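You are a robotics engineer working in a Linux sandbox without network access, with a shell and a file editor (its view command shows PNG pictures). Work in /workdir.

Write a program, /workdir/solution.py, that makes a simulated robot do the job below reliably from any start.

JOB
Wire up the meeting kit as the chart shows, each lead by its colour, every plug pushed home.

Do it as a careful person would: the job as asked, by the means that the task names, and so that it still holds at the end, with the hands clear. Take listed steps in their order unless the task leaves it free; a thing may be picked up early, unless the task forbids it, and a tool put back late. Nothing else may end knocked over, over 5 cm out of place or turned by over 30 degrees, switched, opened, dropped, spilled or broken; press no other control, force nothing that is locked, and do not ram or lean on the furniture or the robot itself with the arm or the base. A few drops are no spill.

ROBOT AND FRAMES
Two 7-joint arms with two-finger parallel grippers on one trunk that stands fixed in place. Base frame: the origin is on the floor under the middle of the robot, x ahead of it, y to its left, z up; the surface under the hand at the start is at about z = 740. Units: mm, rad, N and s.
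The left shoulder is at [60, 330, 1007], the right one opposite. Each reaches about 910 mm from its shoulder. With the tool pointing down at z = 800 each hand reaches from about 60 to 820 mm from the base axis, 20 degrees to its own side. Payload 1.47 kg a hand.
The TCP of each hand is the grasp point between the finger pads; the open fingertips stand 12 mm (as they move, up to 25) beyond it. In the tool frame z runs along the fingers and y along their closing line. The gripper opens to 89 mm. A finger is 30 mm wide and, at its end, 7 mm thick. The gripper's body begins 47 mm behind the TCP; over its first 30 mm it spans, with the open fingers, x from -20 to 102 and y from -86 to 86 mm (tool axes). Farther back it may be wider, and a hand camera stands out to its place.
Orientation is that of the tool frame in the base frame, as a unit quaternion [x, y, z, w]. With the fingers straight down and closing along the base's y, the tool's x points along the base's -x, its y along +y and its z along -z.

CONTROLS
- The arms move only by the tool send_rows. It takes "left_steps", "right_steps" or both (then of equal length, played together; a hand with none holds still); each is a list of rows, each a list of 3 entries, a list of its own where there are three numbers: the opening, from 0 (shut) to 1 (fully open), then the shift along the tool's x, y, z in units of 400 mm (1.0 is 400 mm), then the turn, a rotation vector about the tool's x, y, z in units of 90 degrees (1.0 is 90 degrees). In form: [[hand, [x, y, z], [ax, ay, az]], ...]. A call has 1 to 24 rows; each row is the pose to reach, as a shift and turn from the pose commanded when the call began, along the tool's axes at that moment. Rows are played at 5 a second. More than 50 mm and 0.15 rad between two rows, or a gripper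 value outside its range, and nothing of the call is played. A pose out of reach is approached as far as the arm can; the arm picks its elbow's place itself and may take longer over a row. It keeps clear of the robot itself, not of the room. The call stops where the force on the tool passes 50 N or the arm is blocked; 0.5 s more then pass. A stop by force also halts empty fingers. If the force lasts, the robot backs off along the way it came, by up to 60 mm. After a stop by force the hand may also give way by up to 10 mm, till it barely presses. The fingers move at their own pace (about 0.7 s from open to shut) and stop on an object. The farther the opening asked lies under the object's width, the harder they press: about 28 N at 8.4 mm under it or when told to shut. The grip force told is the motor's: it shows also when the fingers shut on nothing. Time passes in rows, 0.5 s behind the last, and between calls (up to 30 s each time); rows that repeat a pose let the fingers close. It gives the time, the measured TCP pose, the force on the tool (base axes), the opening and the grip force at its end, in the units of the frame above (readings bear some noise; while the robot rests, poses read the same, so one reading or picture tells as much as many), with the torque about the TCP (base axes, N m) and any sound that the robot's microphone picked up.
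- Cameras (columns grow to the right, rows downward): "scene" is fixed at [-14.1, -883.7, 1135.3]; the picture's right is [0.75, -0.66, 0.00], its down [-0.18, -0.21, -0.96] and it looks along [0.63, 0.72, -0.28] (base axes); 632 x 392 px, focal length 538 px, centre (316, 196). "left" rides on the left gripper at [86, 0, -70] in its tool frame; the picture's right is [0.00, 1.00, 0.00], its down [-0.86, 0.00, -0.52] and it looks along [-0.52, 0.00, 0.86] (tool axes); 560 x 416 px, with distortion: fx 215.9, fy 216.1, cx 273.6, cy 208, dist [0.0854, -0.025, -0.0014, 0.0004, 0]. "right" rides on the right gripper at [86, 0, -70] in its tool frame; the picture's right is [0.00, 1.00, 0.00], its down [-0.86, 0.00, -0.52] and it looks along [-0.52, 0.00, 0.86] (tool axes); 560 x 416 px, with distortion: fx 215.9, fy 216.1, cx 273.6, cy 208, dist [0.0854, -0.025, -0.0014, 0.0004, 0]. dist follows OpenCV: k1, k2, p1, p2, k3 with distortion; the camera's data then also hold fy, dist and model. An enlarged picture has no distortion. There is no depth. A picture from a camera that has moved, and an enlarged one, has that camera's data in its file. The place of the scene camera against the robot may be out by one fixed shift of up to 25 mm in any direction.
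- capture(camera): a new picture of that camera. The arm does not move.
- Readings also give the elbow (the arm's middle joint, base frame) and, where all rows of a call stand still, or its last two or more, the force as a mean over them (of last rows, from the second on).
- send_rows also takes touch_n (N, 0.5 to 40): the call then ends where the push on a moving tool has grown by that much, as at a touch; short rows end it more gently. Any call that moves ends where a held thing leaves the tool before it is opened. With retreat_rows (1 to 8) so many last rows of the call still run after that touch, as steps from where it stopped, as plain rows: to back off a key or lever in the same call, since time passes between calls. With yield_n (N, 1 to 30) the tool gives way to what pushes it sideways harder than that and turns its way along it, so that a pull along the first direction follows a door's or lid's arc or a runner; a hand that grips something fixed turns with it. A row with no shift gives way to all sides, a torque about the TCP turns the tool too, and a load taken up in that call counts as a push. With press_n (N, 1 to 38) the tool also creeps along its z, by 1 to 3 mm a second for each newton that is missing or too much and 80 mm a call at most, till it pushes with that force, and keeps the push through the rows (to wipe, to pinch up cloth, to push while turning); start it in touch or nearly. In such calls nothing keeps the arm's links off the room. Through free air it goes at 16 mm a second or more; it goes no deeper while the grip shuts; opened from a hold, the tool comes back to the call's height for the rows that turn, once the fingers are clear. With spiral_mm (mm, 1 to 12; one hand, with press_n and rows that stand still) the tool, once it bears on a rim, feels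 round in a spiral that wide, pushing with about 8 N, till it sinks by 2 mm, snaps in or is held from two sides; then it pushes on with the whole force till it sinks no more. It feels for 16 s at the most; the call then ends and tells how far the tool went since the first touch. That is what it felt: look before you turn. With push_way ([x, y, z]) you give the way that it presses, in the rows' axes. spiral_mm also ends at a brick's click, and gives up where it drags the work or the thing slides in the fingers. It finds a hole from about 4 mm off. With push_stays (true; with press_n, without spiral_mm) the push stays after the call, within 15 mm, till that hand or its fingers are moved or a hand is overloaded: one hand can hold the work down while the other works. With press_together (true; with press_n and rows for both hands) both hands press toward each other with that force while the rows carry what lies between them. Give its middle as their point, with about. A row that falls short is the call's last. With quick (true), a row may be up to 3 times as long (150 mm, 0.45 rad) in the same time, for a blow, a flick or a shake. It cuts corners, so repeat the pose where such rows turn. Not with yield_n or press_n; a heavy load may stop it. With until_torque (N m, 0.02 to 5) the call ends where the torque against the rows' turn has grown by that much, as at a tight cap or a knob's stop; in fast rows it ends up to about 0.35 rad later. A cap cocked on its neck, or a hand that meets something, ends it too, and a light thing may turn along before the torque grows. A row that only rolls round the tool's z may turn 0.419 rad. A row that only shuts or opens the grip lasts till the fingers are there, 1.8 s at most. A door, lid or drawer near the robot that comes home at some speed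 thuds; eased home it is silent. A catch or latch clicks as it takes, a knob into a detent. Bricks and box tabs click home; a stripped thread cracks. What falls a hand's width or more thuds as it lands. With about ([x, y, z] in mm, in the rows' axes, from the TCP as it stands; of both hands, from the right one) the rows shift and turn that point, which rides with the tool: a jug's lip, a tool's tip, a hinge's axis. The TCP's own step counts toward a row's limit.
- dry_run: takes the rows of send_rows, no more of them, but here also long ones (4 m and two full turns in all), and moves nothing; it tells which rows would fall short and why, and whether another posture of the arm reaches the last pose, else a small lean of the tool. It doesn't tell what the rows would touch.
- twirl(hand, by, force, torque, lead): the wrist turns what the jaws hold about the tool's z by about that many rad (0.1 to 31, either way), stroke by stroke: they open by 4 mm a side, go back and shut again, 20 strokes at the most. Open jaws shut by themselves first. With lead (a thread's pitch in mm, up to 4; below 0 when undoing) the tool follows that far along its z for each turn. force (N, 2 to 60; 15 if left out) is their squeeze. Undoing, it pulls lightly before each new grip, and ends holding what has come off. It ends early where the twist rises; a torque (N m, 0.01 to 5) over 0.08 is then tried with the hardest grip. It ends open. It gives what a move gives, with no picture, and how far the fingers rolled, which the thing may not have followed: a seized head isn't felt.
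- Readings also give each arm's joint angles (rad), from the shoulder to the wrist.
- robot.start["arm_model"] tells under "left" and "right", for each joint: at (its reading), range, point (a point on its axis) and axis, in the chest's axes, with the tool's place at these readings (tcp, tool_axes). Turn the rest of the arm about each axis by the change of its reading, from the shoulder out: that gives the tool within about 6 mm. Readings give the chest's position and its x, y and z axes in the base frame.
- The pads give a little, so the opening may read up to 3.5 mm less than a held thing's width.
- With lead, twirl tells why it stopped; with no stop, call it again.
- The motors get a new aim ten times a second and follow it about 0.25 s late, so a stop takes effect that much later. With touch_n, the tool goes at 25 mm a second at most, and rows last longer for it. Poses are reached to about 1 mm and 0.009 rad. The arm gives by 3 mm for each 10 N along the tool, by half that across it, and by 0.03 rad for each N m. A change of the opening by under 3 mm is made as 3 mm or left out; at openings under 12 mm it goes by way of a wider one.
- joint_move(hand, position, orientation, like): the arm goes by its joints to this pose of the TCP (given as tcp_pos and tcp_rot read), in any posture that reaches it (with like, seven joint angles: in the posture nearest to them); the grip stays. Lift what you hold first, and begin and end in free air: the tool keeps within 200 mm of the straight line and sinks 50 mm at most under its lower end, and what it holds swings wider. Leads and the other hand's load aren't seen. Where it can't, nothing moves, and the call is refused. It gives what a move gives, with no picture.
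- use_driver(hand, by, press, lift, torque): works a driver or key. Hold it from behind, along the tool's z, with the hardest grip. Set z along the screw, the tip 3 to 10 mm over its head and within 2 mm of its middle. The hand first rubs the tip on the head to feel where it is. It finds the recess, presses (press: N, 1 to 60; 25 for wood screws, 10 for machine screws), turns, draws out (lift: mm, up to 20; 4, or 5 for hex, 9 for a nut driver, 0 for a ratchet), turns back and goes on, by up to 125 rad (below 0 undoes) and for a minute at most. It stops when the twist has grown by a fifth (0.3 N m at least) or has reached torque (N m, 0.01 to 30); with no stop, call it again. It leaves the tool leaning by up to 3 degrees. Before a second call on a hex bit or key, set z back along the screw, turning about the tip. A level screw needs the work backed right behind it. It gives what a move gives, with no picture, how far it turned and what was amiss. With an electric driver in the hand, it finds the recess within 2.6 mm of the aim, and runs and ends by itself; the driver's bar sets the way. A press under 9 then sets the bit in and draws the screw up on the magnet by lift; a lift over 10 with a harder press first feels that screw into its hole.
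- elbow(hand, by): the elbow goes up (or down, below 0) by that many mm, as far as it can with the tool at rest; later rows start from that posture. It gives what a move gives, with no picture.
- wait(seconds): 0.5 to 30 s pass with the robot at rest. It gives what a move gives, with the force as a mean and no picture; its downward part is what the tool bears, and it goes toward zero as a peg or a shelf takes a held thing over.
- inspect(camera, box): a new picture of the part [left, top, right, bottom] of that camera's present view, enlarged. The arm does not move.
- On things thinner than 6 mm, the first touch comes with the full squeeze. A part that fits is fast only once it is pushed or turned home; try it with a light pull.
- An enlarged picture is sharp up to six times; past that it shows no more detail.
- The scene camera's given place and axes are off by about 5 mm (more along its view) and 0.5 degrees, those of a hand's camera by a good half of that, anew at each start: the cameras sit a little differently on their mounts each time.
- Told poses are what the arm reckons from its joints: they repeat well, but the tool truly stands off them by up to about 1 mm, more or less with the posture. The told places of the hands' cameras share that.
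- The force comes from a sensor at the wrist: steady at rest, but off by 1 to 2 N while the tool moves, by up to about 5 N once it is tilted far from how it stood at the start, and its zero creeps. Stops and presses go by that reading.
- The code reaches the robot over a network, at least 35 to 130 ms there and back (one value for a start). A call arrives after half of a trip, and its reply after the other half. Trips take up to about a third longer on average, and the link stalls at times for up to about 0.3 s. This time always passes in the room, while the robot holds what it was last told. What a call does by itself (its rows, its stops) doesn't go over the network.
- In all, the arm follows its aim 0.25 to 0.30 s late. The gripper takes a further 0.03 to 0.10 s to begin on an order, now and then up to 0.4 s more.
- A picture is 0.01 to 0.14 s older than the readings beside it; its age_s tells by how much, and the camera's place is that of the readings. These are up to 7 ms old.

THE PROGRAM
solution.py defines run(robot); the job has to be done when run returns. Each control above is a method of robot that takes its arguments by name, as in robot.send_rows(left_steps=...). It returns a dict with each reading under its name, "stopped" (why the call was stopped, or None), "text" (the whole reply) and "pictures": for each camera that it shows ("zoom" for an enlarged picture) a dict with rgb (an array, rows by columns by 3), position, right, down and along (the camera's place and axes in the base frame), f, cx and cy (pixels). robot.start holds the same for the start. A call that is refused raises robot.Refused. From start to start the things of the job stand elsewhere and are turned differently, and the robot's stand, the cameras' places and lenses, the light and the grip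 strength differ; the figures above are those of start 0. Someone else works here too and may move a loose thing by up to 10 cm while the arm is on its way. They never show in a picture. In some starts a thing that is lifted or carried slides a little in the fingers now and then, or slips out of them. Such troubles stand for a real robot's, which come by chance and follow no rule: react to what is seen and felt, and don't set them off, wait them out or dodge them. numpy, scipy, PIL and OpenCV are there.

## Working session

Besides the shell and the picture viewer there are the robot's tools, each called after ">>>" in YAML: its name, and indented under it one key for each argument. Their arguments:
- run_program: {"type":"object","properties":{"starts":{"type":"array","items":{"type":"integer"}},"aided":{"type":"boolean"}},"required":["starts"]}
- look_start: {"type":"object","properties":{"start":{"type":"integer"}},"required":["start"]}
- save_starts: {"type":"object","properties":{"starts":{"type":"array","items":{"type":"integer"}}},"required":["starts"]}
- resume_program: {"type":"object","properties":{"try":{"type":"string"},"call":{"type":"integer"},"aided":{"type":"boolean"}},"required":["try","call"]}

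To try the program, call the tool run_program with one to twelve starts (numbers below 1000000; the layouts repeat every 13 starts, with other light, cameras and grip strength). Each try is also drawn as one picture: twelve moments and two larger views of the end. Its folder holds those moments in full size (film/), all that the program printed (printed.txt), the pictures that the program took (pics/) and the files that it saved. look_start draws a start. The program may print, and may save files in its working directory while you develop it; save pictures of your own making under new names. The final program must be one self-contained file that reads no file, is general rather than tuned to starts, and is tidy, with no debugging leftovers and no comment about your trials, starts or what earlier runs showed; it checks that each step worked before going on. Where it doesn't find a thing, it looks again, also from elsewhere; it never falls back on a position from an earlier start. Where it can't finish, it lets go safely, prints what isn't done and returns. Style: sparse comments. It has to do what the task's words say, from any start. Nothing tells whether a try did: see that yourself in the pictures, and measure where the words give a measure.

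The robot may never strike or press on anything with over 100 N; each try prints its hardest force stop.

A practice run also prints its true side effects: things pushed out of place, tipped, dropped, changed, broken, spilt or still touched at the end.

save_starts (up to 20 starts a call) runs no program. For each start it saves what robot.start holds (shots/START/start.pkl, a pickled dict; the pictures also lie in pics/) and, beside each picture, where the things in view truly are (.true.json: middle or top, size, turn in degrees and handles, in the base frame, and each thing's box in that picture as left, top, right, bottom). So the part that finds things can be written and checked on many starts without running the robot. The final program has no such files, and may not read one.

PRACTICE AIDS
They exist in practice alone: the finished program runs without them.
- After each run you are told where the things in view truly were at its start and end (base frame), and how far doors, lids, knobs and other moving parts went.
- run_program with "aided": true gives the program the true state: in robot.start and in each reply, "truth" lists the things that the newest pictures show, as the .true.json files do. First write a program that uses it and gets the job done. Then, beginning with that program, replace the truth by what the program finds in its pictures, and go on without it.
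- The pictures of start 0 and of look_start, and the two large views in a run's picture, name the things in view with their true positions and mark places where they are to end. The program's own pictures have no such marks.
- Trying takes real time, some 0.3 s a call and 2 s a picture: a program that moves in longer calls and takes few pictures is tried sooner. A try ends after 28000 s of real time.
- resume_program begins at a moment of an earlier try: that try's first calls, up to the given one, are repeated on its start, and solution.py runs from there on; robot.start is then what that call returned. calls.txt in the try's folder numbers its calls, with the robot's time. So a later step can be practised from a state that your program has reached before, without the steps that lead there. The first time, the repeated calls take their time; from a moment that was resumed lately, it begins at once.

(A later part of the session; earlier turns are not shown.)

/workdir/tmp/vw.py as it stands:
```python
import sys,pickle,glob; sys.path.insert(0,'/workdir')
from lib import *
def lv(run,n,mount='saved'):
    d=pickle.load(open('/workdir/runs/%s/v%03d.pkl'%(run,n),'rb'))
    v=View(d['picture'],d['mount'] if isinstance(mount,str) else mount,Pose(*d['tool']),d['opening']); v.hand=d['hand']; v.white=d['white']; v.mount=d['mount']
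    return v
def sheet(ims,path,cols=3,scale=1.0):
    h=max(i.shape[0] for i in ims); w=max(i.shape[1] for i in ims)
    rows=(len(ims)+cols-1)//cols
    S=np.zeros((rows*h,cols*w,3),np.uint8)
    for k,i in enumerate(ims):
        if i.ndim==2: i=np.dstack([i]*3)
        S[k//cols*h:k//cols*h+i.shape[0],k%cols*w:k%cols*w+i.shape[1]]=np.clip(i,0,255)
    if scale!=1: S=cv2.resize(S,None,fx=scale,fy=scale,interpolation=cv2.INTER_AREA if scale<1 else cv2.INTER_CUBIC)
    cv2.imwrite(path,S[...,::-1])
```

```bash
cd /workdir; bash tmp/sm.sh $(ls runs | tail -4)
```

```text
## 010_start1
 board [604. 308. 768.] 0.0 0.754 STOP table left 740.154 STOP table right 740.354 calib 39 0.146 chartOK
  55.0 green 7 R p14 c1.24/1.0 g0 w0.0 h0.67/0.87 h0.64/0.75 o(-0.06,0.27,0.90) <snap -11.5>
  90.5 orange 9 R p19 c1.25/0.94 g0 w-0.2 h0.6/0.77 h1.57/0.83 o(0.29,0.66,0.94) <snap -12.7>
 121.9 black 8 R p24 c1.08/0.94 g0 w-0.1 h-0.85/0.56 h-0.6/0.62 o(0.01,0.18,0.93) <snap -14.1>
 157.0 black 10 R p29 c1.25/0.84 g0 w-0.1 h0.47/0.57 h1.05/0.60 o(0.17,0.38,0.93) <snap -18.5>
 190.9 yellow 2 L p34 c1.25/0.98 g0 w-0.2 h-0.93/0.73 h-0.46/0.73 o(-0.08,0.09,0.91) <snap -9.9>
 228.3 red 0 L p39 c1.14/0.87 g0 w0.2 h-0.04/0.78 h-0.44/0.81 o(0.33,0.09,0.92) <snap -14.>
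 271.8 orange 11 R p44 c1.25/0.95 g0 w-0.2 h-0.15/0.79 h0.62/0.73 o(-0.98,0.24,0.95) <snap -12.9>
 306.9 green 12 R p49 c1.21/0.89 g0 w0.0 h0.33/0.76 h0.57/0.81 o(0.07,0.96,0.89) <snap -14.>
 352.8 red 6 R p54 c1.21/0.77 g0 w0.2 h0.4/0.72 h0.44/0.74 o(-0.03,0.03,0.89) <snap -20.1>
 392.3 blue 5 L p59 c1.22/1.0 g0 w-0.2 h-0.07/0.81 h0.21/0.73 o(-0.18,0.17,0.89) <snap -11.3>
 426.2 blue 3 L p64 c1.23/1.0 g8 w-11.8 set down 3.2 STOP SETBACK
 448.4 yellow 1 L p67 c1.24/0.98 g0 w0.3 h-0.35/0.74 h-0.13/0.68 o(-0.01,0.2,0.92) <snap -9.5>
 489.1 blue 3 L p72 c1.17/1.0 g0 w-0.2 h-0.24/0.79 h0.1/0.75 o(-0.13,0.14,0.94) <snap -26.5>
 v0:-0.05/0.96 v1:0.39/0.97 v2:0.97/0.97 v3:0.67/1.0 v5:0.45/1.0 v6:-0.36/0.95 v7:-0.39/1.0 v8:-0.06/0.67 v9:0.15/1.0 v10:1.05/0.60 v11:0.82/0.81 v12:1.64/1.0 end 552.3
## 010_start2
 board [700. 354. 768.] 0.0 0.806 STOP table left 740.36 STOP table right 741.66 calib 36 0.144 chartNO chartOK
  59.9 yellow 1 L p15 c1.24/0.93 g0 w-0.2 h0.76/0.8 h1.17/0.82 o(-0.17,-0.47,0.93) <snap -10.6>
  95.8 orange 9 R p20 c1.24/0.82 g0 w-0.2 h-0.62/0.61 h0.1/0.62 o(-0.02,0.21,0.93) <snap -22.6>
 132.4 black 8 R p25 c1.09/0.80 g1 w0.2 h-1.05/0.64 h3.41/0.52 SLID set down 21.2 SETBACK
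 162.5 yellow 2 L p30 c1.25/0.94 g0 w0.1 h0.75/0.76 h1.26/0.76 o(-0.05,-0.52,0.94) <snap -10.1>
 197.1 blue 5 L p35 c1.13/1.0 g0 w-0.2 h1.18/0.74 h1.27/0.76 o(0.01,-0.44,0.94) <snap -13.2>
 235.7 blue 3 L p40 c1.24/1.0 g0 w-0.2 h0.58/0.81 h0.73/0.68 o(-0.02,-0.08,0.94) <snap -8.4>
 273.1 red 0 L p45 c1.21/0.89 g0 w-0.2 h0.58/0.59 h0.83/0.73 o(0.76,0.04,0.92) <snap -14.3>
 312.7 red 6 R p50 c1.20/0.65 g0 w-0.2 h-1.25/0.71 h-0.14/0.72 o(-0.07,0.69,0.87) <snap -15.>
 349.6 black 8 R p55 c0.90/0.85 R p56 c0.92/0.71 R p57 c0.95/0.80 g0 w0.2 h-1.28/0.55 h4.23/0.57 SLID set down 21.2 SETBACK
 381.8 orange 11 R p62 c1.25/0.87 g0 w-0.2 h-0.05/0.71 h-1./0.47 o(-0.72,-0.37,0.94) <snap -15.1>
 416.1 green 12 R p67 c1.21/0.67 g0 w-0.1 h-0.5/0.75 h-0.3/0.73 o(-0.37,-0.22,0.89) <snap -10.2>
 453.9 black 8 R p72 c1.11/0.84 g0 w-0.1 h-1.4/0.54 h3.95/0.54 SLID set down 20.9 SETBACK
 482.1 black 8 R p77 c1.02/0.68 g0 w0.2 h-0.48/0.56 h0.14/0.60 o(-0.12,0.34,0.92) <snap -10.8>
 515.6 black 10 R p82 c1.23/0.74 g3 w0.2 set down 21.2 SETBACK
 535.0 black 10 R p85 c1.24/0.80 g0 w0.2 h1.62/0.76 h3.32/0.58 o(-0.13,0.2,0.92) <snap -31.7> survey1
 605.0 green 7 R p98 c1.21/0.80 g0 w-0.1 h-0.9/0.68 h-0.29/0.64 o(0.12,0.36,0.88) <snap -14.3>
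 v0:0.21/0.99 v1:0.39/0.99 v2:0.57/0.99 v3:0.14/1.0 v5:-1.15/0.98 v6:-0.01/1.0 v7:0.22/0.98 v8:0.2/0.53 v9:0.33/0.91 v10:1.45/0.70 v11:-0.17/1.0 v12:-0.57/1.0 end 667.2
## 010_start3
 board [500. 454. 768.] 0.0 0.53 board [500. 454. 768.] 0.0 0.684 STOP table left 740.06 STOP table right 740.26 calib 40 0.163 chartOK
  65.4 yellow 2 L p16 c1.25/0.93 g0 w-0.3 h0.02/0.64 h-0.96/0.68 o(-0.21,-0.7,0.93) <snap -14.1>
 106.0 blue 5 L p21 c1.15/0.99 g0 w0.0 h0.43/0.76 h0.72/0.78 o(-0.41,-0.31,0.93) <snap -13.5>
 148.5 red 6 L p26 c1.19/0.78 g0 w0.3 h-0.08/0.87 h0.73/0.86 o(-0.09,-0.49,0.91) <snap -19.8>
 187.9 green 7 L p31 c1.22/1.0 g0 w-0.1 h-0.25/0.72 h-0.31/0.79 o(-0.32,-0.36,0.90) <snap -14.5>
 224.2 orange 9 R p36 c1.24/0.98 g0 w-0.2 h-0.84/0.66 h-0.88/0.72 o(-0.73,0.02,0.96) <snap -21.9>
 260.1 black 8 R p41 c1.08/0.77 g4 w0.3 set down 21.3 SETBACK
 283.7 blue 3 L p44 c1.25/1.0 g6 w-7.7 set down 7.3 SETBACK
 312.4 yellow 1 L p47 c1.24/0.92 g0 w-0.3 h-0.05/0.64 h-0.83/0.69 o(-0.29,-0.06,0.93) <snap -15.4>
 350.0 red 0 L p52 c1.15/1.0 g0 w0.3 h-0.15/0.66 h0.19/0.84 o(0.43,-0.25,0.90) <snap -19.9>
 389.9 black 8 R p57 c1.11/0.89 g0 w0.3 h-1.66/0.56 h-1.05/0.60 o(-0.3,-0.1,0.94) <snap -10.1>
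 422.3 orange 11 R p62 c1.22/0.94 g0 w-0.2 h-0.88/0.71 h-0.77/0.67 o(-0.81,-0.26,0.96) <snap -10.8>
 456.9 green 12 R p67 c1.23/0.89 g0 w-0.1 h-0.7/0.81 h-0.32/0.78 o(-1.06,-0.53,0.90) <snap -11.7>
 494.1 black 10 R p72 c1.24/0.90 g0 w0.3 h-1./0.67 h-0.77/0.52 o(-0.1,-0.43,0.94) <snap -12.3> survey1
 558.8 blue 3 L p85 c0.86/0.88 g4 w0.0 set down 15.0 SETBACK
 581.1 blue 3 L p88 c1.16/0.97 g0 w0.0 h-0.54/0.71 h-0.69/0.63 o(-0.28,-0.54,0.91) <snap -26.8>
 v0:0.25/0.91 v1:0.56/0.99 v2:0.77/0.97 v3:0.54/1.0 v5:-0.21/0.94 v6:0.01/1.0 v7:-0.98/0.96 v8:-1.2/0.49 v9:0.21/0.95 v10:0.12/0.49 v11:0.28/1.0 v12:-0.17/0.86 end 646.5
## 010_start4
 board [648. 356. 768.] 0.0 0.822 STOP table left 740.943 STOP table right 739.957 calib 34 0.159 chartOK
  58.0 yellow 2 L p14 c1.25/0.94 g0 w-0.2 h-0.7/0.77 h-1.86/0.65 o(0.58,-0.72,0.94) <snap -13.8>
  93.8 green 12 R p19 c1.23/0.97 g0 w0.0 h0.59/0.77 h0.42/0.81 o(-0.87,0.1,0.91) <snap -16.9>
 143.0 blue 5 L p24 c1.12/1.0 g0 w-0.2 h-1.33/0.70 h-0.14/0.71 o(0.57,0.12,0.93) <snap -8.9>
 180.1 red 6 L p29 c1.20/0.62 g0 w-0.2 h-0.29/0.69 h-0.51/0.74 o(-0.01,-0.61,0.92) <snap -14.5>
 215.9 green 7 R p34 c1.24/0.99 g0 w0.0 h0.04/0.71 h0.19/0.70 o(-0.,-0.54,0.92) <snap -15.4>
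 252.7 black 8 R p39 c1.11/0.95 g0 w-0.2 h0.19/0.69 h-0.51/0.65 o(0.25,-0.51,0.96) <snap -12.2>
 288.3 orange 9 R p44 c1.25/0.99 g0 w-0.2 h0.03/0.81 h0.85/0.69 o(-0.08,-0.27,0.96) <snap -14.7>
 327.6 black 10 R p49 c1.16/0.91 g3 w-0.2 set down 20.8 SETBACK
 351.3 orange 11 R p52 c1.25/0.93 g0 w0.2 h0.73/0.90 h1.19/0.84 o(-0.52,0.17,0.96) <snap -32.5>
 404.9 black 10 R p57 c1.25/0.84 g0 w-0.2 h0.42/0.63 h-0.13/0.60 o(-0.12,-0.11,0.95) <snap -16.6>
 438.1 blue 3 L p62 c1.19/0.9 g7 STOP SETBACK
 450.1 yellow 1 L p65 c1.25/1.0 g8 STOP SETBACK
 462.3 blue 3 L p68 c1.21/0.9 g5 STOP SETBACK
 473.9 yellow 1 L p71 c1.25/1.0 g6 STOP SETBACK
 486.1 red 0 L p74 c1.15/0.98 g0 w-0.2 h-1.06/0.8 h-1.42/0.67 o(0.19,-0.51,0.90) <snap -9.1>
 534.2 blue 3 L p79 c1.22/0.90 g7 STOP SETBACK
 545.0 yellow 1 L p82 c1.25/1.0 g8 STOP SETBACK
 557.9 blue 3 L p85 c1.23/0.88 g5 STOP SETBACK
 568.8 yellow 1 L p88 c1.25/1.0 g6 STOP SETBACK
 581.1 blue 3 L p91 c1.21/0.93 g3 STOP SETBACK
 592.4 yellow 1 L p94 c1.25/1.0 g4 STOP SETBACK
 604.2 blue 3 L p97 c1.22/0.91 g0 STOP SETBACK
 615.8 yellow 1 L p100 c1.25/1.0 g2 STOP SETBACK
 627.3 blue 3 L p103 c1.22/0.90 g1 STOP SETBACK
 638.6 yellow 1 L p106 c1.25/1.0 g0 STOP SETBACK
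 650.4 blue 3 L p109 c1.21/0.90 g7 STOP SETBACK
 660.8 yellow 1 L p112 c1.24/0.98 g1 STOP SETBACK
 672.5 blue 3 L p115 c1.21/0.90 g2 STOP SETBACK
 683.8 yellow 1 L p118 c1.25/1.0 g3 STOP SETBACK
 695.4 blue 3 L p121 c1.21/0.94 g5 STOP SETBACK
 706.3 yellow 1 L p124 c1.25/1.0 g4 STOP SETBACK survey1 survey2 survey3 Stopped: no plug is left that can be taken end 797.1
```

```bash
cd /workdir/tmp; python -c "
from vw import *
sheet([lv('010_start4',n).rgb for n in (12,62,65,79,124,122)]+[lv('010_start2',n).rgb for n in (26,27,82)],'s.png')"; cd ..; grep -A8 -E "pic (62|65|68|71) " runs/010_start4/log.txt | grep -E "grasp|left" | cut -c1-130; grep -E '^survey' runs/010_start4/log.txt | sed -n '1p;2p;3p;4p;11p' | cut -c1-520
```

```text
   pic 62 left 649
grasp 7 [1.93 1.92 2.34 1.15 2.89 0.6  1.85 0.01 0.78]
   left 443.1 [606.3 333.5 827.4] F [ 0.  -0.4 -0.1] o 22.8 j7 -2.883 el 358.0  
   left 446.3 [607.4 333.8 774.1] F [-0.1 -0.3  0.9] o 22.8 j7 -2.857 el 363.0  stopped in row 13 (left hand): the force on the to
   left 447.8 [607.  334.  846.5] F [ 0.1 -0.5  0.1] o 22.8 j7 -2.889 el 357.9  
   left 450.1 [ 499.3  290.4 1000.7] F [ 0.1 -0.6  0.1] o 22.8 j7 -2.8 el 360.9  
   pic 65 left 649
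grasp 8 [1.59 1.72 1.38 1.25 0.64 2.74 0.42 2.55 0.26]
   left 454.9 [525.2 307.  826.7] F [ 0.  -0.6  0.2] o 14.8 j7 -2.878 el 349.0  
   left 458.3 [525.4 307.  769.8] F [-0.3 -0.3  1.3] o 14.8 j7 -2.803 el 360.1  stopped in row 13 (left hand): the force on the to
   left 459.8 [524.7 307.1 845.2] F [-0.2 -0.2  0.1] o 14.8 j7 -2.897 el 346.1  
   left 462.3 [ 499.4  290.4 1000.5] F [ 0.3 -0.4  0. ] o 14.8 j7 -2.806 el 361.0  
   pic 68 left 649
grasp 5 [1.74 1.73 2.16 1.03 2.92 0.42 2.08 0.   0.92]
   left 466.8 [595.2 332.6 827.1] F [ 0.  -0.5  0.2] o 22.8 j7 -2.822 el 357.2  
   left 469.8 [594.8 333.  779.8] F [-0.1 -0.5  0.2] o 22.8 j7 -2.796 el 361.8  stopped in row 12 (left hand): the force on the to
   left 471.3 [594.7 333.3 845.9] F [ 0.  -0.4  0.1] o 22.8 j7 -2.829 el 356.9  
   left 473.9 [ 499.   290.6 1000.9] F [ 0.1 -0.4  0. ] o 22.8 j7 -2.805 el 360.9  
   pic 71 left 649
grasp 6 [1.6  1.73 1.39 1.25 0.63 2.73 0.4  2.52 0.26]
   left 478.7 [538.  308.4 827.3] F [ 0.1 -0.4  0.2] o 14.8 j7 -2.859 el 352.0  
   left 482.1 [538.2 308.1 769.7] F [-0.3 -0.5  1.6] o 14.8 j7 -2.789 el 361.9  stopped in row 13 (left hand): the force on the to
   left 483.6 [538.  308.3 845.7] F [ 0.  -0.2  0.4] o 14.8 j7 -2.875 el 349.0  
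   left 486.1 [ 499.3  290.6 1001.4] F [-0.1 -0.4  0.1] o 14.8 j7 -2.801 el 361.0  
survey 0 [('black', [567.0, 32.0], -0.39, 1.2), ('black', [699.0, 80.0], -0.39, 1.2), ('blue', [27.0, 47.0], -0.13, 1.09), ('blue', [283.0, 92.0], -0.26, 1.07), ('green', [443.0, 49.0], -0.13, 1.16), ('green', [805.0, 125.0], -0.13, 1.16), ('orange', [377.0, 160.0], 0.39, 1.22), ('orange', [639.0, 74.0], 0.26, 1.15), ('red', [333.0, 117.0], 0.0, 1.12), ('red', [-41.0, 133.0], 0.13, 0.98), ('yellow', [231.0, 57.0], 0.13, 1.13), ('yellow', [91.0, 92.0], 0.26, 1.07)]
survey 0 [('black', [567.0, 32.0], -0.39, 1.22), ('black', [699.0, 80.0], -0.39, 1.21), ('blue', [283.0, 90.0], -0.26, 1.08), ('blue', [27.0, 47.0], -0.13, 1.08), ('green', [805.0, 125.0], -0.13, 1.15), ('green', [443.0, 49.0], -0.13, 1.15), ('orange', [377.0, 160.0], 0.39, 1.22), ('orange', [639.0, 74.0], 0.26, 1.16), ('red', [333.0, 117.0], 0.0, 1.12), ('red', [-35.0, 133.0], 0.0, 0.98), ('yellow', [43.0, 63.0], 0.0, 1.06)]
survey 0 [('black', [567.0, 32.0], -0.39, 1.21), ('black', [699.0, 80.0], -0.39, 1.2), ('blue', [27.0, 47.0], -0.13, 1.1), ('blue', [283.0, 90.0], -0.26, 1.08), ('green', [443.0, 49.0], -0.13, 1.14), ('orange', [377.0, 160.0], 0.39, 1.22), ('orange', [639.0, 74.0], 0.26, 1.13), ('red', [333.0, 115.0], 0.0, 1.12), ('red', [-35.0, 133.0], 0.0, 0.97), ('yellow', [39.0, 63.0], 0.13, 1.07)]
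survey 0 [('black', [699.0, 80.0], -0.39, 1.19), ('black', [567.0, 32.0], -0.39, 1.19), ('blue', [23.0, 47.0], 0.13, 1.02), ('green', [443.0, 49.0], -0.13, 1.15), ('orange', [377.0, 160.0], 0.39, 1.22), ('orange', [639.0, 74.0], 0.26, 1.16), ('red', [333.0, 115.0], 0.0, 1.12), ('red', [-41.0, 133.0], 0.13, 0.99), ('yellow', [43.0, 63.0], 0.0, 1.09)]
survey 0 [('blue', [23.0, 47.0], 0.13, 1.03), ('red', [-37.0, 133.0], 0.13, 1.03), ('yellow', [43.0, 63.0], 0.0, 1.07)]
```

View /workdir/tmp/s.png

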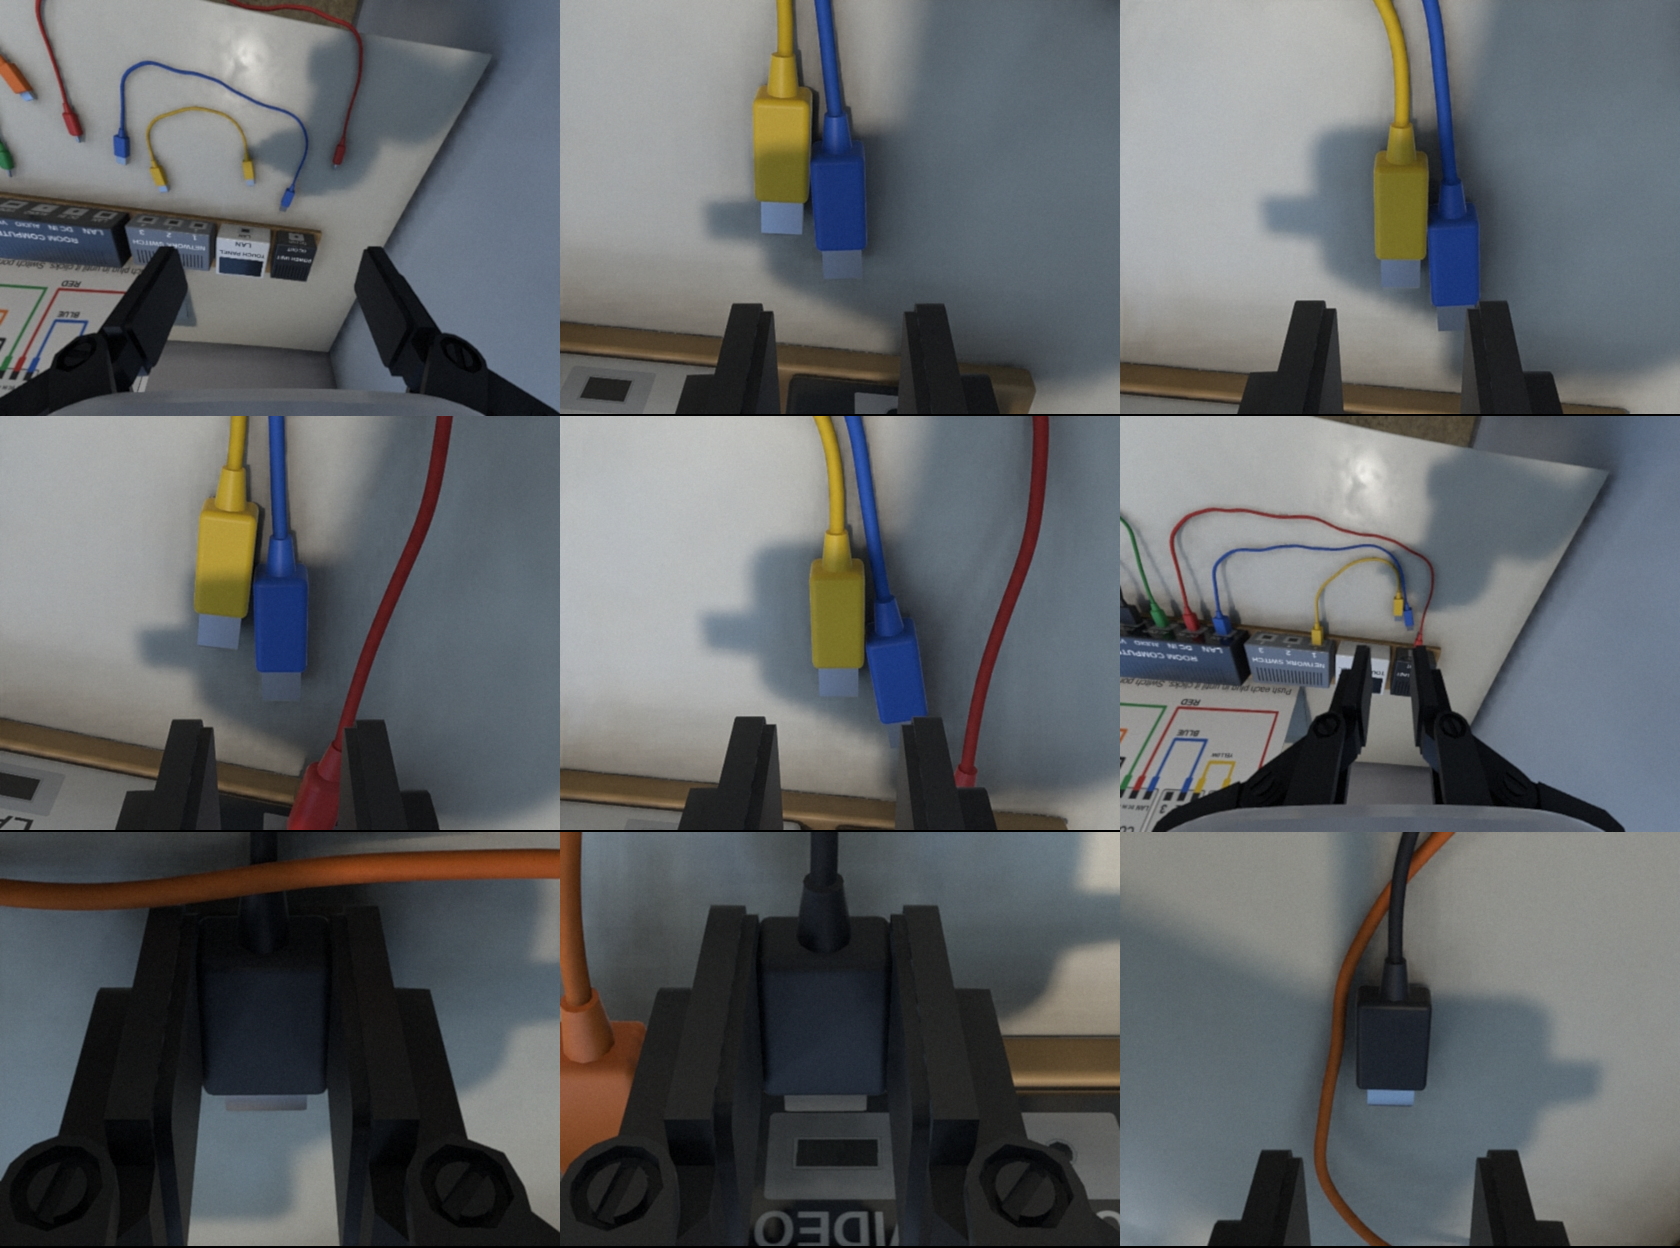

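```bash
cd /workdir && ls && wc -l src/* && cat src/a_head.py src/b_view.py
```

```text
base.py
build.sh
geo.py
kin.py
lib.py
pics
runs
shots
solution.py
src
start0
tmp
   86 src/a_head.py
  249 src/b_view.py
  129 src/c_plug.py
  104 src/d_sight.py
  197 src/e_arm.py
   50 src/f_chart.py
  408 src/g_job.py
   47 src/y_dbg.py
   16 src/z_run.py
 1286 total
"""Wires up the meeting kit: reads the chart, then takes each plug and pushes it home."""
from collections import Counter, namedtuple

import cv2
import numpy as np
from scipy import ndimage
from scipy.optimize import least_squares
from scipy.spatial.transform import Rotation

HANDS = ("left", "right")
UP = np.array([0.0, 0.0, 1.0])
TABLE_GUESS = 740.0
FULL_OPENING = 89.0
ELBOW_ROOM = {"left": 40.0, "right": 190.0}

# The kit's front in mm: along the board from its first socket, and up from the table.
SOCKET_U = np.array([0, 89, 168.5, 208.5, 248.5, 310, 352, 394, 436, 478, 562, 665, 773.0])
SOCKET_KIND = "dc lan lan lan lan lan dc audio video usb video usb audio".split()
SOCKET_HEIGHT = 28.0
PLATE = (26.0, 18.0)
DEVICES = [(-33, 33, 0.3), (44, 134, 1.0), (145, 271, 0.55), (285, 503, 0.3),
           (522, 602, 0.55), (625, 705, 1.0), (725, 821, 0.3)]
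BOARD_SPAN = (-47.0, 837.0)

Kind = namedtuple("Kind", "width height corner nose hole round")
KINDS = {
    "lan": Kind(15.0, 14.0, 1.9, 13.0, (12.9, 9.2), False),
    "usb": Kind(17.0, 12.0, 1.8, 9.0, (13.2, 5.7), False),
    "video": Kind(21.0, 12.0, 1.8, 9.0, (15.2, 5.7), False),
    "dc": Kind(13.0, 13.0, 4.0, 10.0, (6.7, 6.7), True),
    "audio": Kind(12.0, 12.0, 4.0, 14.0, (4.7, 4.7), True),
}
BODY_LENGTH = 30.0
BOOT_LENGTH = 10.0
BOOT_RADII = (4.15, 3.0)
EDGE_NOISE = 0.4
PLUG_SCORE = 0.45
# Each colour's hue, how far that may be off (degrees), and its saturation.
HUES = {"red": (356, 14, 0.57), "orange": (21, 11, 0.6), "yellow": (48, 15, 0.66),
        "green": (135, 40, 0.42), "blue": (222, 35, 0.64)}

# Where the TCP is behind the body's front, the room beside the plug, the fingertips' height.
# A firm grasp will do for pushing the plug in; the others only shift it to a better place.
Grasp = namedtuple("Grasp", "back gap rise firm cost")
GRASPS = [Grasp(19.5, 7.0, 1.7, True, 0.0), Grasp(19.5, 3.5, 1.7, True, 0.3), Grasp(24.0, 3.5, 1.7, True, 0.6),
          Grasp(17.0, 4.0, 6.5, False, 1.3), Grasp(34.0, 4.0, 1.7, False, 1.1), Grasp(5.0, 4.0, 1.7, False, 1.4),
          Grasp(48.0, 3.5, 1.0, False, 1.7), Grasp(-7.0, 3.5, 1.7, False, 2.0), Grasp(60.0, 5.0, 0.8, False, 2.4)]
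FINGER_LENGTH = 25.0
HOVER_HEIGHT = 105.0
CARRY_HEIGHT = 70.0
STANDOFF = 14.0
MOST_PUSH = 42.0
AIM_HIGH = 0.7


def turn(yaw=0.0, pitch=0.0, roll=0.0):
    """Axes of a thing whose x points along yaw and rises by pitch."""
    return Rotation.from_euler("ZYX", [yaw, -pitch, roll]).as_matrix()


def tool_axes(yaw=0.0, lean=0.0):
    """Fingers down and leaning forward, the camera behind them."""
    return turn(yaw, lean) @ np.diag([-1.0, 1.0, -1.0])


def wrap(angle):
    return (angle + np.pi) % (2 * np.pi) - np.pi


def finger_reach(opening):
    """How far the fingertips stand beyond the TCP."""
    return float(np.interp(opening, [0, 15, 29, 44, 60, 75, 89], [24.1, 25.2, 24.8, 23.3, 20.7, 16.8, 12.0]))


def corners(xs, ys, zs):
    return np.array([[x, y, z] for x in xs for y in ys for z in zs], float)


def ramp(value, zero, one):
    return np.clip((value - zero) / (one - zero), 0, 1)


def crest(before, top, after):
    """Offset of the peak of a parabola through three neighbouring values."""
    return np.clip(0.5 * (before - after) / np.minimum(before - 2 * top + after, -1e-9), -1, 1)


class Pose(namedtuple("Pose", "at axes")):
    """A place and axes. A plug's is the middle of its body's front, with x toward the nose."""

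    def place(self, local):
        return self.at + np.asarray(local, float) @ self.axes.T

    def moved(self, step):
        return Pose(self.place(step[:3]), self.axes @ Rotation.from_rotvec(step[3:]).as_matrix())

    def seen_from(self, frame):
        return Pose(frame.axes.T @ (self.at - frame.at), frame.axes.T @ self.axes)

    def carried_by(self, frame):
        return Pose(frame.place(self.at), frame.axes @ self.axes)

    @property
    def yaw(self):
        return float(np.arctan2(self.axes[1, 0], self.axes[0, 0]))

    @property
    def pitch(self):
        return float(np.arcsin(np.clip(self.axes[2, 0], -1, 1)))


class View:
    """A picture with its camera; mount is a correction (shift, turn) in the camera's axes."""

    def __init__(self, picture, mount=None, tool=None, opening=None):
        self.picture, self.tool, self.opening = picture, tool, opening
        self.margin = 7 if mount is None else 2
        self.rgb = np.asarray(picture["rgb"])
        self.origin = np.array(picture["position"], float)
        self.axes = np.array([picture["right"], picture["down"], picture["along"]], float).T
        if mount is not None:
            self.origin = self.origin + self.axes @ mount[:3]
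            self.axes = self.axes @ Rotation.from_rotvec(mount[3:]).as_matrix()
        self.focal = np.array([picture["f"], picture.get("fy", picture["f"])], float)
        self.centre = np.array([picture["cx"], picture["cy"]], float) - 0.5
        self.dist = np.array(picture.get("dist", np.zeros(5)), float)

    def project(self, points):
        local = (np.asarray(points, float) - self.origin) @ self.axes
        depth = np.where(local[..., 2] > 1.0, local[..., 2], np.nan)
        x, y = local[..., 0] / depth, local[..., 1] / depth
        if self.dist.any():
            k1, k2, p1, p2, k3 = self.dist
            r2 = x * x + y * y
            gain = np.where(r2 < 2.8, 1 + r2 * (k1 + r2 * (k2 + r2 * k3)), np.nan)
            x, y = (x * gain + 2 * p1 * x * y + p2 * (r2 + 2 * x * x),
                    y * gain + p1 * (r2 + 2 * y * y) + 2 * p2 * x * y)
        return np.stack([x, y], -1) * self.focal + self.centre

    def ground(self, height):
        """Where each pixel's ray meets a level plane; far off for rays that don't."""
        rows, columns = self.rgb.shape[:2]
        flat = (np.stack(np.meshgrid(np.arange(columns), np.arange(rows)), -1) - self.centre) / self.focal
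        if self.dist.any():
            flat = cv2.undistortPoints(flat.reshape(-1, 1, 2), np.eye(3), self.dist).reshape(flat.shape)
        rays = flat @ self.axes[:, :2].T + self.axes[:, 2]
        return self.origin + rays * (self.origin[2] - height) / np.maximum(-rays[..., 2:], 0.01)

    def scale(self, point):
        """Pixels to the millimetre at a point."""
        return self.focal[0] / max((point - self.origin) @ self.axes[:, 2], 30.0)

    def clear(self):
        """1 where the gripper doesn't hide the view."""
        half, tip = self.opening / 2, finger_reach(self.opening)
        parts = [corners((-20, 24), (-70, 70), (-47, -62))]
        for side in (-1, 1):
            knuckle = corners((-15, 19), (side * half, side * (half + 18)), [tip - 35])
            parts.append(corners((-15, 15), (side * half, side * (half + 7.5)), (tip, tip - 36)))
            parts.append(np.vstack([knuckle, corners((-15, 15), (side * half, side * (half + 13)), [tip - 19])]))
            parts.append(np.vstack([knuckle, corners((-15, 19), (side * 5, side * 60), [-50])]))
        return self.without([self.tool.place(part) for part in parts], self.margin * self.focal[0] / 216)

    def without(self, solids, margin=0):
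        """1 outside the hulls of these point clouds, widened by so many pixels."""
        free = np.ones(self.rgb.shape[:2], np.float32)
        for solid in solids:
            outline = self.project(solid)
            outline = outline[np.isfinite(outline).all(1)]
            if len(outline) > 2:
                cv2.fillConvexPoly(free, cv2.convexHull(outline.round().astype(np.int32)), 0)
        return cv2.erode(free, np.ones((2 * int(margin) + 1,) * 2, np.uint8))

    def sample(self, points, image=None):
        """The picture's values at points in the room; 0 outside of it."""
        image = self.rgb.astype(np.float32) if image is None else image
        at = np.nan_to_num(self.project(points), nan=-9.0).astype(np.float32)
        flat = at.reshape(-1, at.shape[-2], 2)
        return cv2.remap(image, flat, None, cv2.INTER_LINEAR).reshape(at.shape[:-1] + image.shape[2:])


class Board:
    """The row of sockets: the first one's place and the direction in which plugs go in."""

    def __init__(self, origin, yaw, offsets=SOCKET_U):
        self.origin, self.yaw, self.offsets = np.array(origin, float), yaw, offsets
        self.inward = np.array([np.cos(yaw), np.sin(yaw), 0.0])
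        self.along = np.array([np.sin(yaw), -np.cos(yaw), 0.0])
        self.table = self.origin[2] - SOCKET_HEIGHT

    def point(self, u, out, height):
        u, out, height = (np.asarray(a, float)[..., None] for a in (u, out, height))
        return self.origin + u * self.along - out * self.inward + (height - SOCKET_HEIGHT) * UP

    def socket(self, index):
        return self.point(self.offsets[index], 0, SOCKET_HEIGHT)

    def place(self, point):
        """A point's distance along the board and out from it."""
        offset = np.asarray(point) - self.origin
        return np.stack([offset @ self.along, -offset @ self.inward], -1)


def board_front(u, height):
    """Expected brightness and redness (both as logs) of the kit's front."""
    shade, red = np.full(u.shape, 0.55), np.zeros(u.shape)
    for left, right, grey in DEVICES:
        shade[(u > left) & (u < right)] = grey
    for at, kind in zip(SOCKET_U, SOCKET_KIND):
        across, up = abs(u - at), abs(height - SOCKET_HEIGHT)
        shade[(across < PLATE[0] / 2) & (up < PLATE[1] / 2)] = 0.72
        shade[(across < KINDS[kind].hole[0] / 2) & (up < KINDS[kind].hole[1] / 2)] = 0.35
    shade[height < 13], red[height < 13] = 0.5, 0.7
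    shade[height < -2], red[height < -2] = 1.0, 0.0
    return np.stack([np.log(shade), red], -1), (u > BOARD_SPAN[0]) & (u < BOARD_SPAN[1])


def find_board(views, table):
    """Rough pose of the board, by matching its front, and the quality of the match."""
    heights = np.array([-12, 5, 9, 21.5, 28, 34.5, 47.0])
    run = np.arange(-800, 800, 4.0)
    firsts = np.arange(-720, 0, 2.0)
    model, inside = board_front(*np.broadcast_arrays(run[None, None] - firsts[:, None, None], heights[None, :, None]))
    model = (model * inside[..., None]).reshape(len(firsts), -1, 2).astype(np.float32)
    inside = inside.reshape(len(firsts), -1).astype(np.float32)
    images = []
    for view in views:
        logs = np.log(cv2.GaussianBlur(view.rgb.astype(np.float32), (0, 0), 0.7) + 8)
        images.append(np.dstack([logs.mean(2), logs[..., 0] - logs[..., 2], view.clear()]))
    depths = np.arange(380, 860, 4.0)
    best = (-1.0, None)
    for yaw in np.arange(-0.2, 0.201, 0.0125):
        line = Board([0, 0, table + SOCKET_HEIGHT], yaw)
        points = line.point(run[None, None], -depths[:, None, None], heights[None, :, None])
        score, weight = 0.0, 0.0
        for view, image in zip(views, images):
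            seen = view.sample(points, image).reshape(len(depths), -1, 3)
            valid = (seen[..., 2] > 0.99).astype(np.float32)
            count = valid @ inside.T + 1e-3
            cross, spread, model_spread = 0.0, 1e-3, 1e-3
            for channel in range(2):
                a, b = seen[..., channel] * valid, model[..., channel]
                sum_a, sum_b = a @ inside.T, valid @ b.T
                cross = cross + a @ b.T - sum_a * sum_b / count
                spread = spread + (a * a) @ inside.T - sum_a ** 2 / count
                model_spread = model_spread + valid @ (b * b).T - sum_b ** 2 / count
            score = score + count * cross / np.sqrt(np.maximum(spread * model_spread, 1.0))
            weight = weight + count
        score = score / np.maximum(weight, 1200)
        i, j = np.unravel_index(score.argmax(), score.shape)
        if score[i, j] > best[0]:
            best = (float(score[i, j]), Board(line.point(firsts[j], -depths[i], SOCKET_HEIGHT), yaw))
    return best[1], best[0]


def find_socket(view, board, index, reach, hole_only=False):
    """Where a socket's middle shows on the board's front, and how well it matches."""
    fine = 5 if view.focal[0] < 400 else 8
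    kind = KINDS[SOCKET_KIND[index]]
    half = np.array(kind.hole) / 2 + 1.2 if hole_only else np.array(PLATE) / 2 + 2.5

    def grid(extra):
        nu, nz = ((half + extra) * fine).astype(int)
        return np.meshgrid(np.arange(-nu, nu + 1) / fine, np.arange(-nz, nz + 1) / fine)

    def slopes(image):
        image = cv2.GaussianBlur(image.astype(np.float32), (0, 0), 2.0)
        return np.dstack([cv2.Sobel(image, -1, 1, 0), cv2.Sobel(image, -1, 0, 1)]) * fine / 8

    u, z = grid(0)
    if kind.round:
        hole = np.clip((kind.hole[0] / 2 - np.hypot(u, z)) * fine + 0.5, 0, 1)
    else:
        hole = np.clip(np.minimum(kind.hole[0] / 2 - abs(u), kind.hole[1] / 2 - abs(z)) * fine + 0.5, 0, 1)
    plate = np.clip(np.minimum(PLATE[0] / 2 - abs(u), PLATE[1] / 2 - abs(z)) * fine + 0.5, 0, 1)
    grey = next(g for left, right, g in DEVICES if left < SOCKET_U[index] < right)
    model = slopes(np.clip(np.log(0.72 / grey), -0.3, 0.7) * plate - hole)
    support = (np.linalg.norm(model, axis=2) > 0.03).astype(np.float32)

    u, z = grid(reach)
    points = board.point(board.offsets[index] + u, 0, SOCKET_HEIGHT + z)
    free = np.ones(view.rgb.shape[:2], np.float32) if hole_only else view.clear()
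    patch = view.sample(points, np.dstack([np.log(view.rgb.mean(2, dtype=np.float32) + 12), free]))
    seen = slopes(patch[..., 0])
    size = np.linalg.norm(seen, axis=2, keepdims=True)
    seen = seen / np.sqrt(size + 0.1)
    energy = cv2.matchTemplate((seen ** 2).sum(2), support, cv2.TM_CCORR)
    score = cv2.matchTemplate(seen, model, cv2.TM_CCORR)
    match = score / np.sqrt(np.maximum(energy, 1e-6) * (model ** 2).sum())
    j, i = np.unravel_index((score * match.clip(0)).argmax(), score.shape)
    if not (0 < i < score.shape[1] - 1 and 0 < j < score.shape[0] - 1):
        return board.socket(index), 0.0
    if patch[j:j + model.shape[0], i:i + model.shape[1], 1].min() < 0.99:
        return board.socket(index), 0.0
    du = i + crest(*score[j, i - 1:i + 2]) - (score.shape[1] - 1) / 2
    dz = j + crest(*score[j - 1:j + 2, i]) - (score.shape[0] - 1) / 2
    return board.socket(index) + (du * board.along + dz * UP) / fine, float(match[j, i])


def calibrate(views, board):
    """Fits the board's pose, its sockets' spacing and both cameras' mounts to views of the sockets."""
    mounts = {name: np.zeros(6) for name in HANDS}
    sightings = []
    for reach in (13.0, 5.0, 2.5):
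        sightings = []
        for name, raw in views:
            view = View(raw.picture, mounts[name] if reach < 10 else None, raw.tool, raw.opening)
            for index in range(len(SOCKET_U)):
                ray = board.socket(index) - view.origin
                if np.linalg.norm(ray) < 330 and ray @ board.inward > 0.36 * np.linalg.norm(ray):
                    point, match = find_socket(view, board, index, reach)
                    if match > 0.55:
                        sightings.append((name, raw.picture, index, view.project(point)))
        if any(sum(s[0] == name for s in sightings) < 8 for name in HANDS):
            return None
        height = board.origin[2]

        def unpack(x):
            fitted = Board([x[0], x[1], height], x[2] / 1000, SOCKET_U + x[15:])
            return fitted, {name: x[3 + 6 * k:9 + 6 * k] / [1, 1, 1, 1000, 1000, 1000] for k, name in enumerate(HANDS)}

        def misses(x):
            fitted, mount = unpack(x)
            off = [View(picture, mount[name]).project(fitted.socket(index)) - pixel
                   for name, picture, index, pixel in sightings]
            return np.r_[np.ravel(off) / 0.35, x[3:15] / np.tile([4, 4, 4, 6, 6, 6], 2), x[15:] / 0.7]

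        fit = least_squares(misses, np.r_[board.origin[:2], board.yaw * 1000, np.zeros(12 + len(SOCKET_U))],
                            loss="soft_l1", max_nfev=25)
        board, mounts = unpack(fit.x)
    dbg("calib", len(sightings), np.median(abs(fit.fun[:2 * len(sightings)])) * 0.35, np.sort(abs(fit.fun[:2 * len(sightings)]))[-5:] * 0.35, fit.x)
    if np.median(abs(fit.fun[:2 * len(sightings)])) > 2.0:
        return None
    return board, mounts
```

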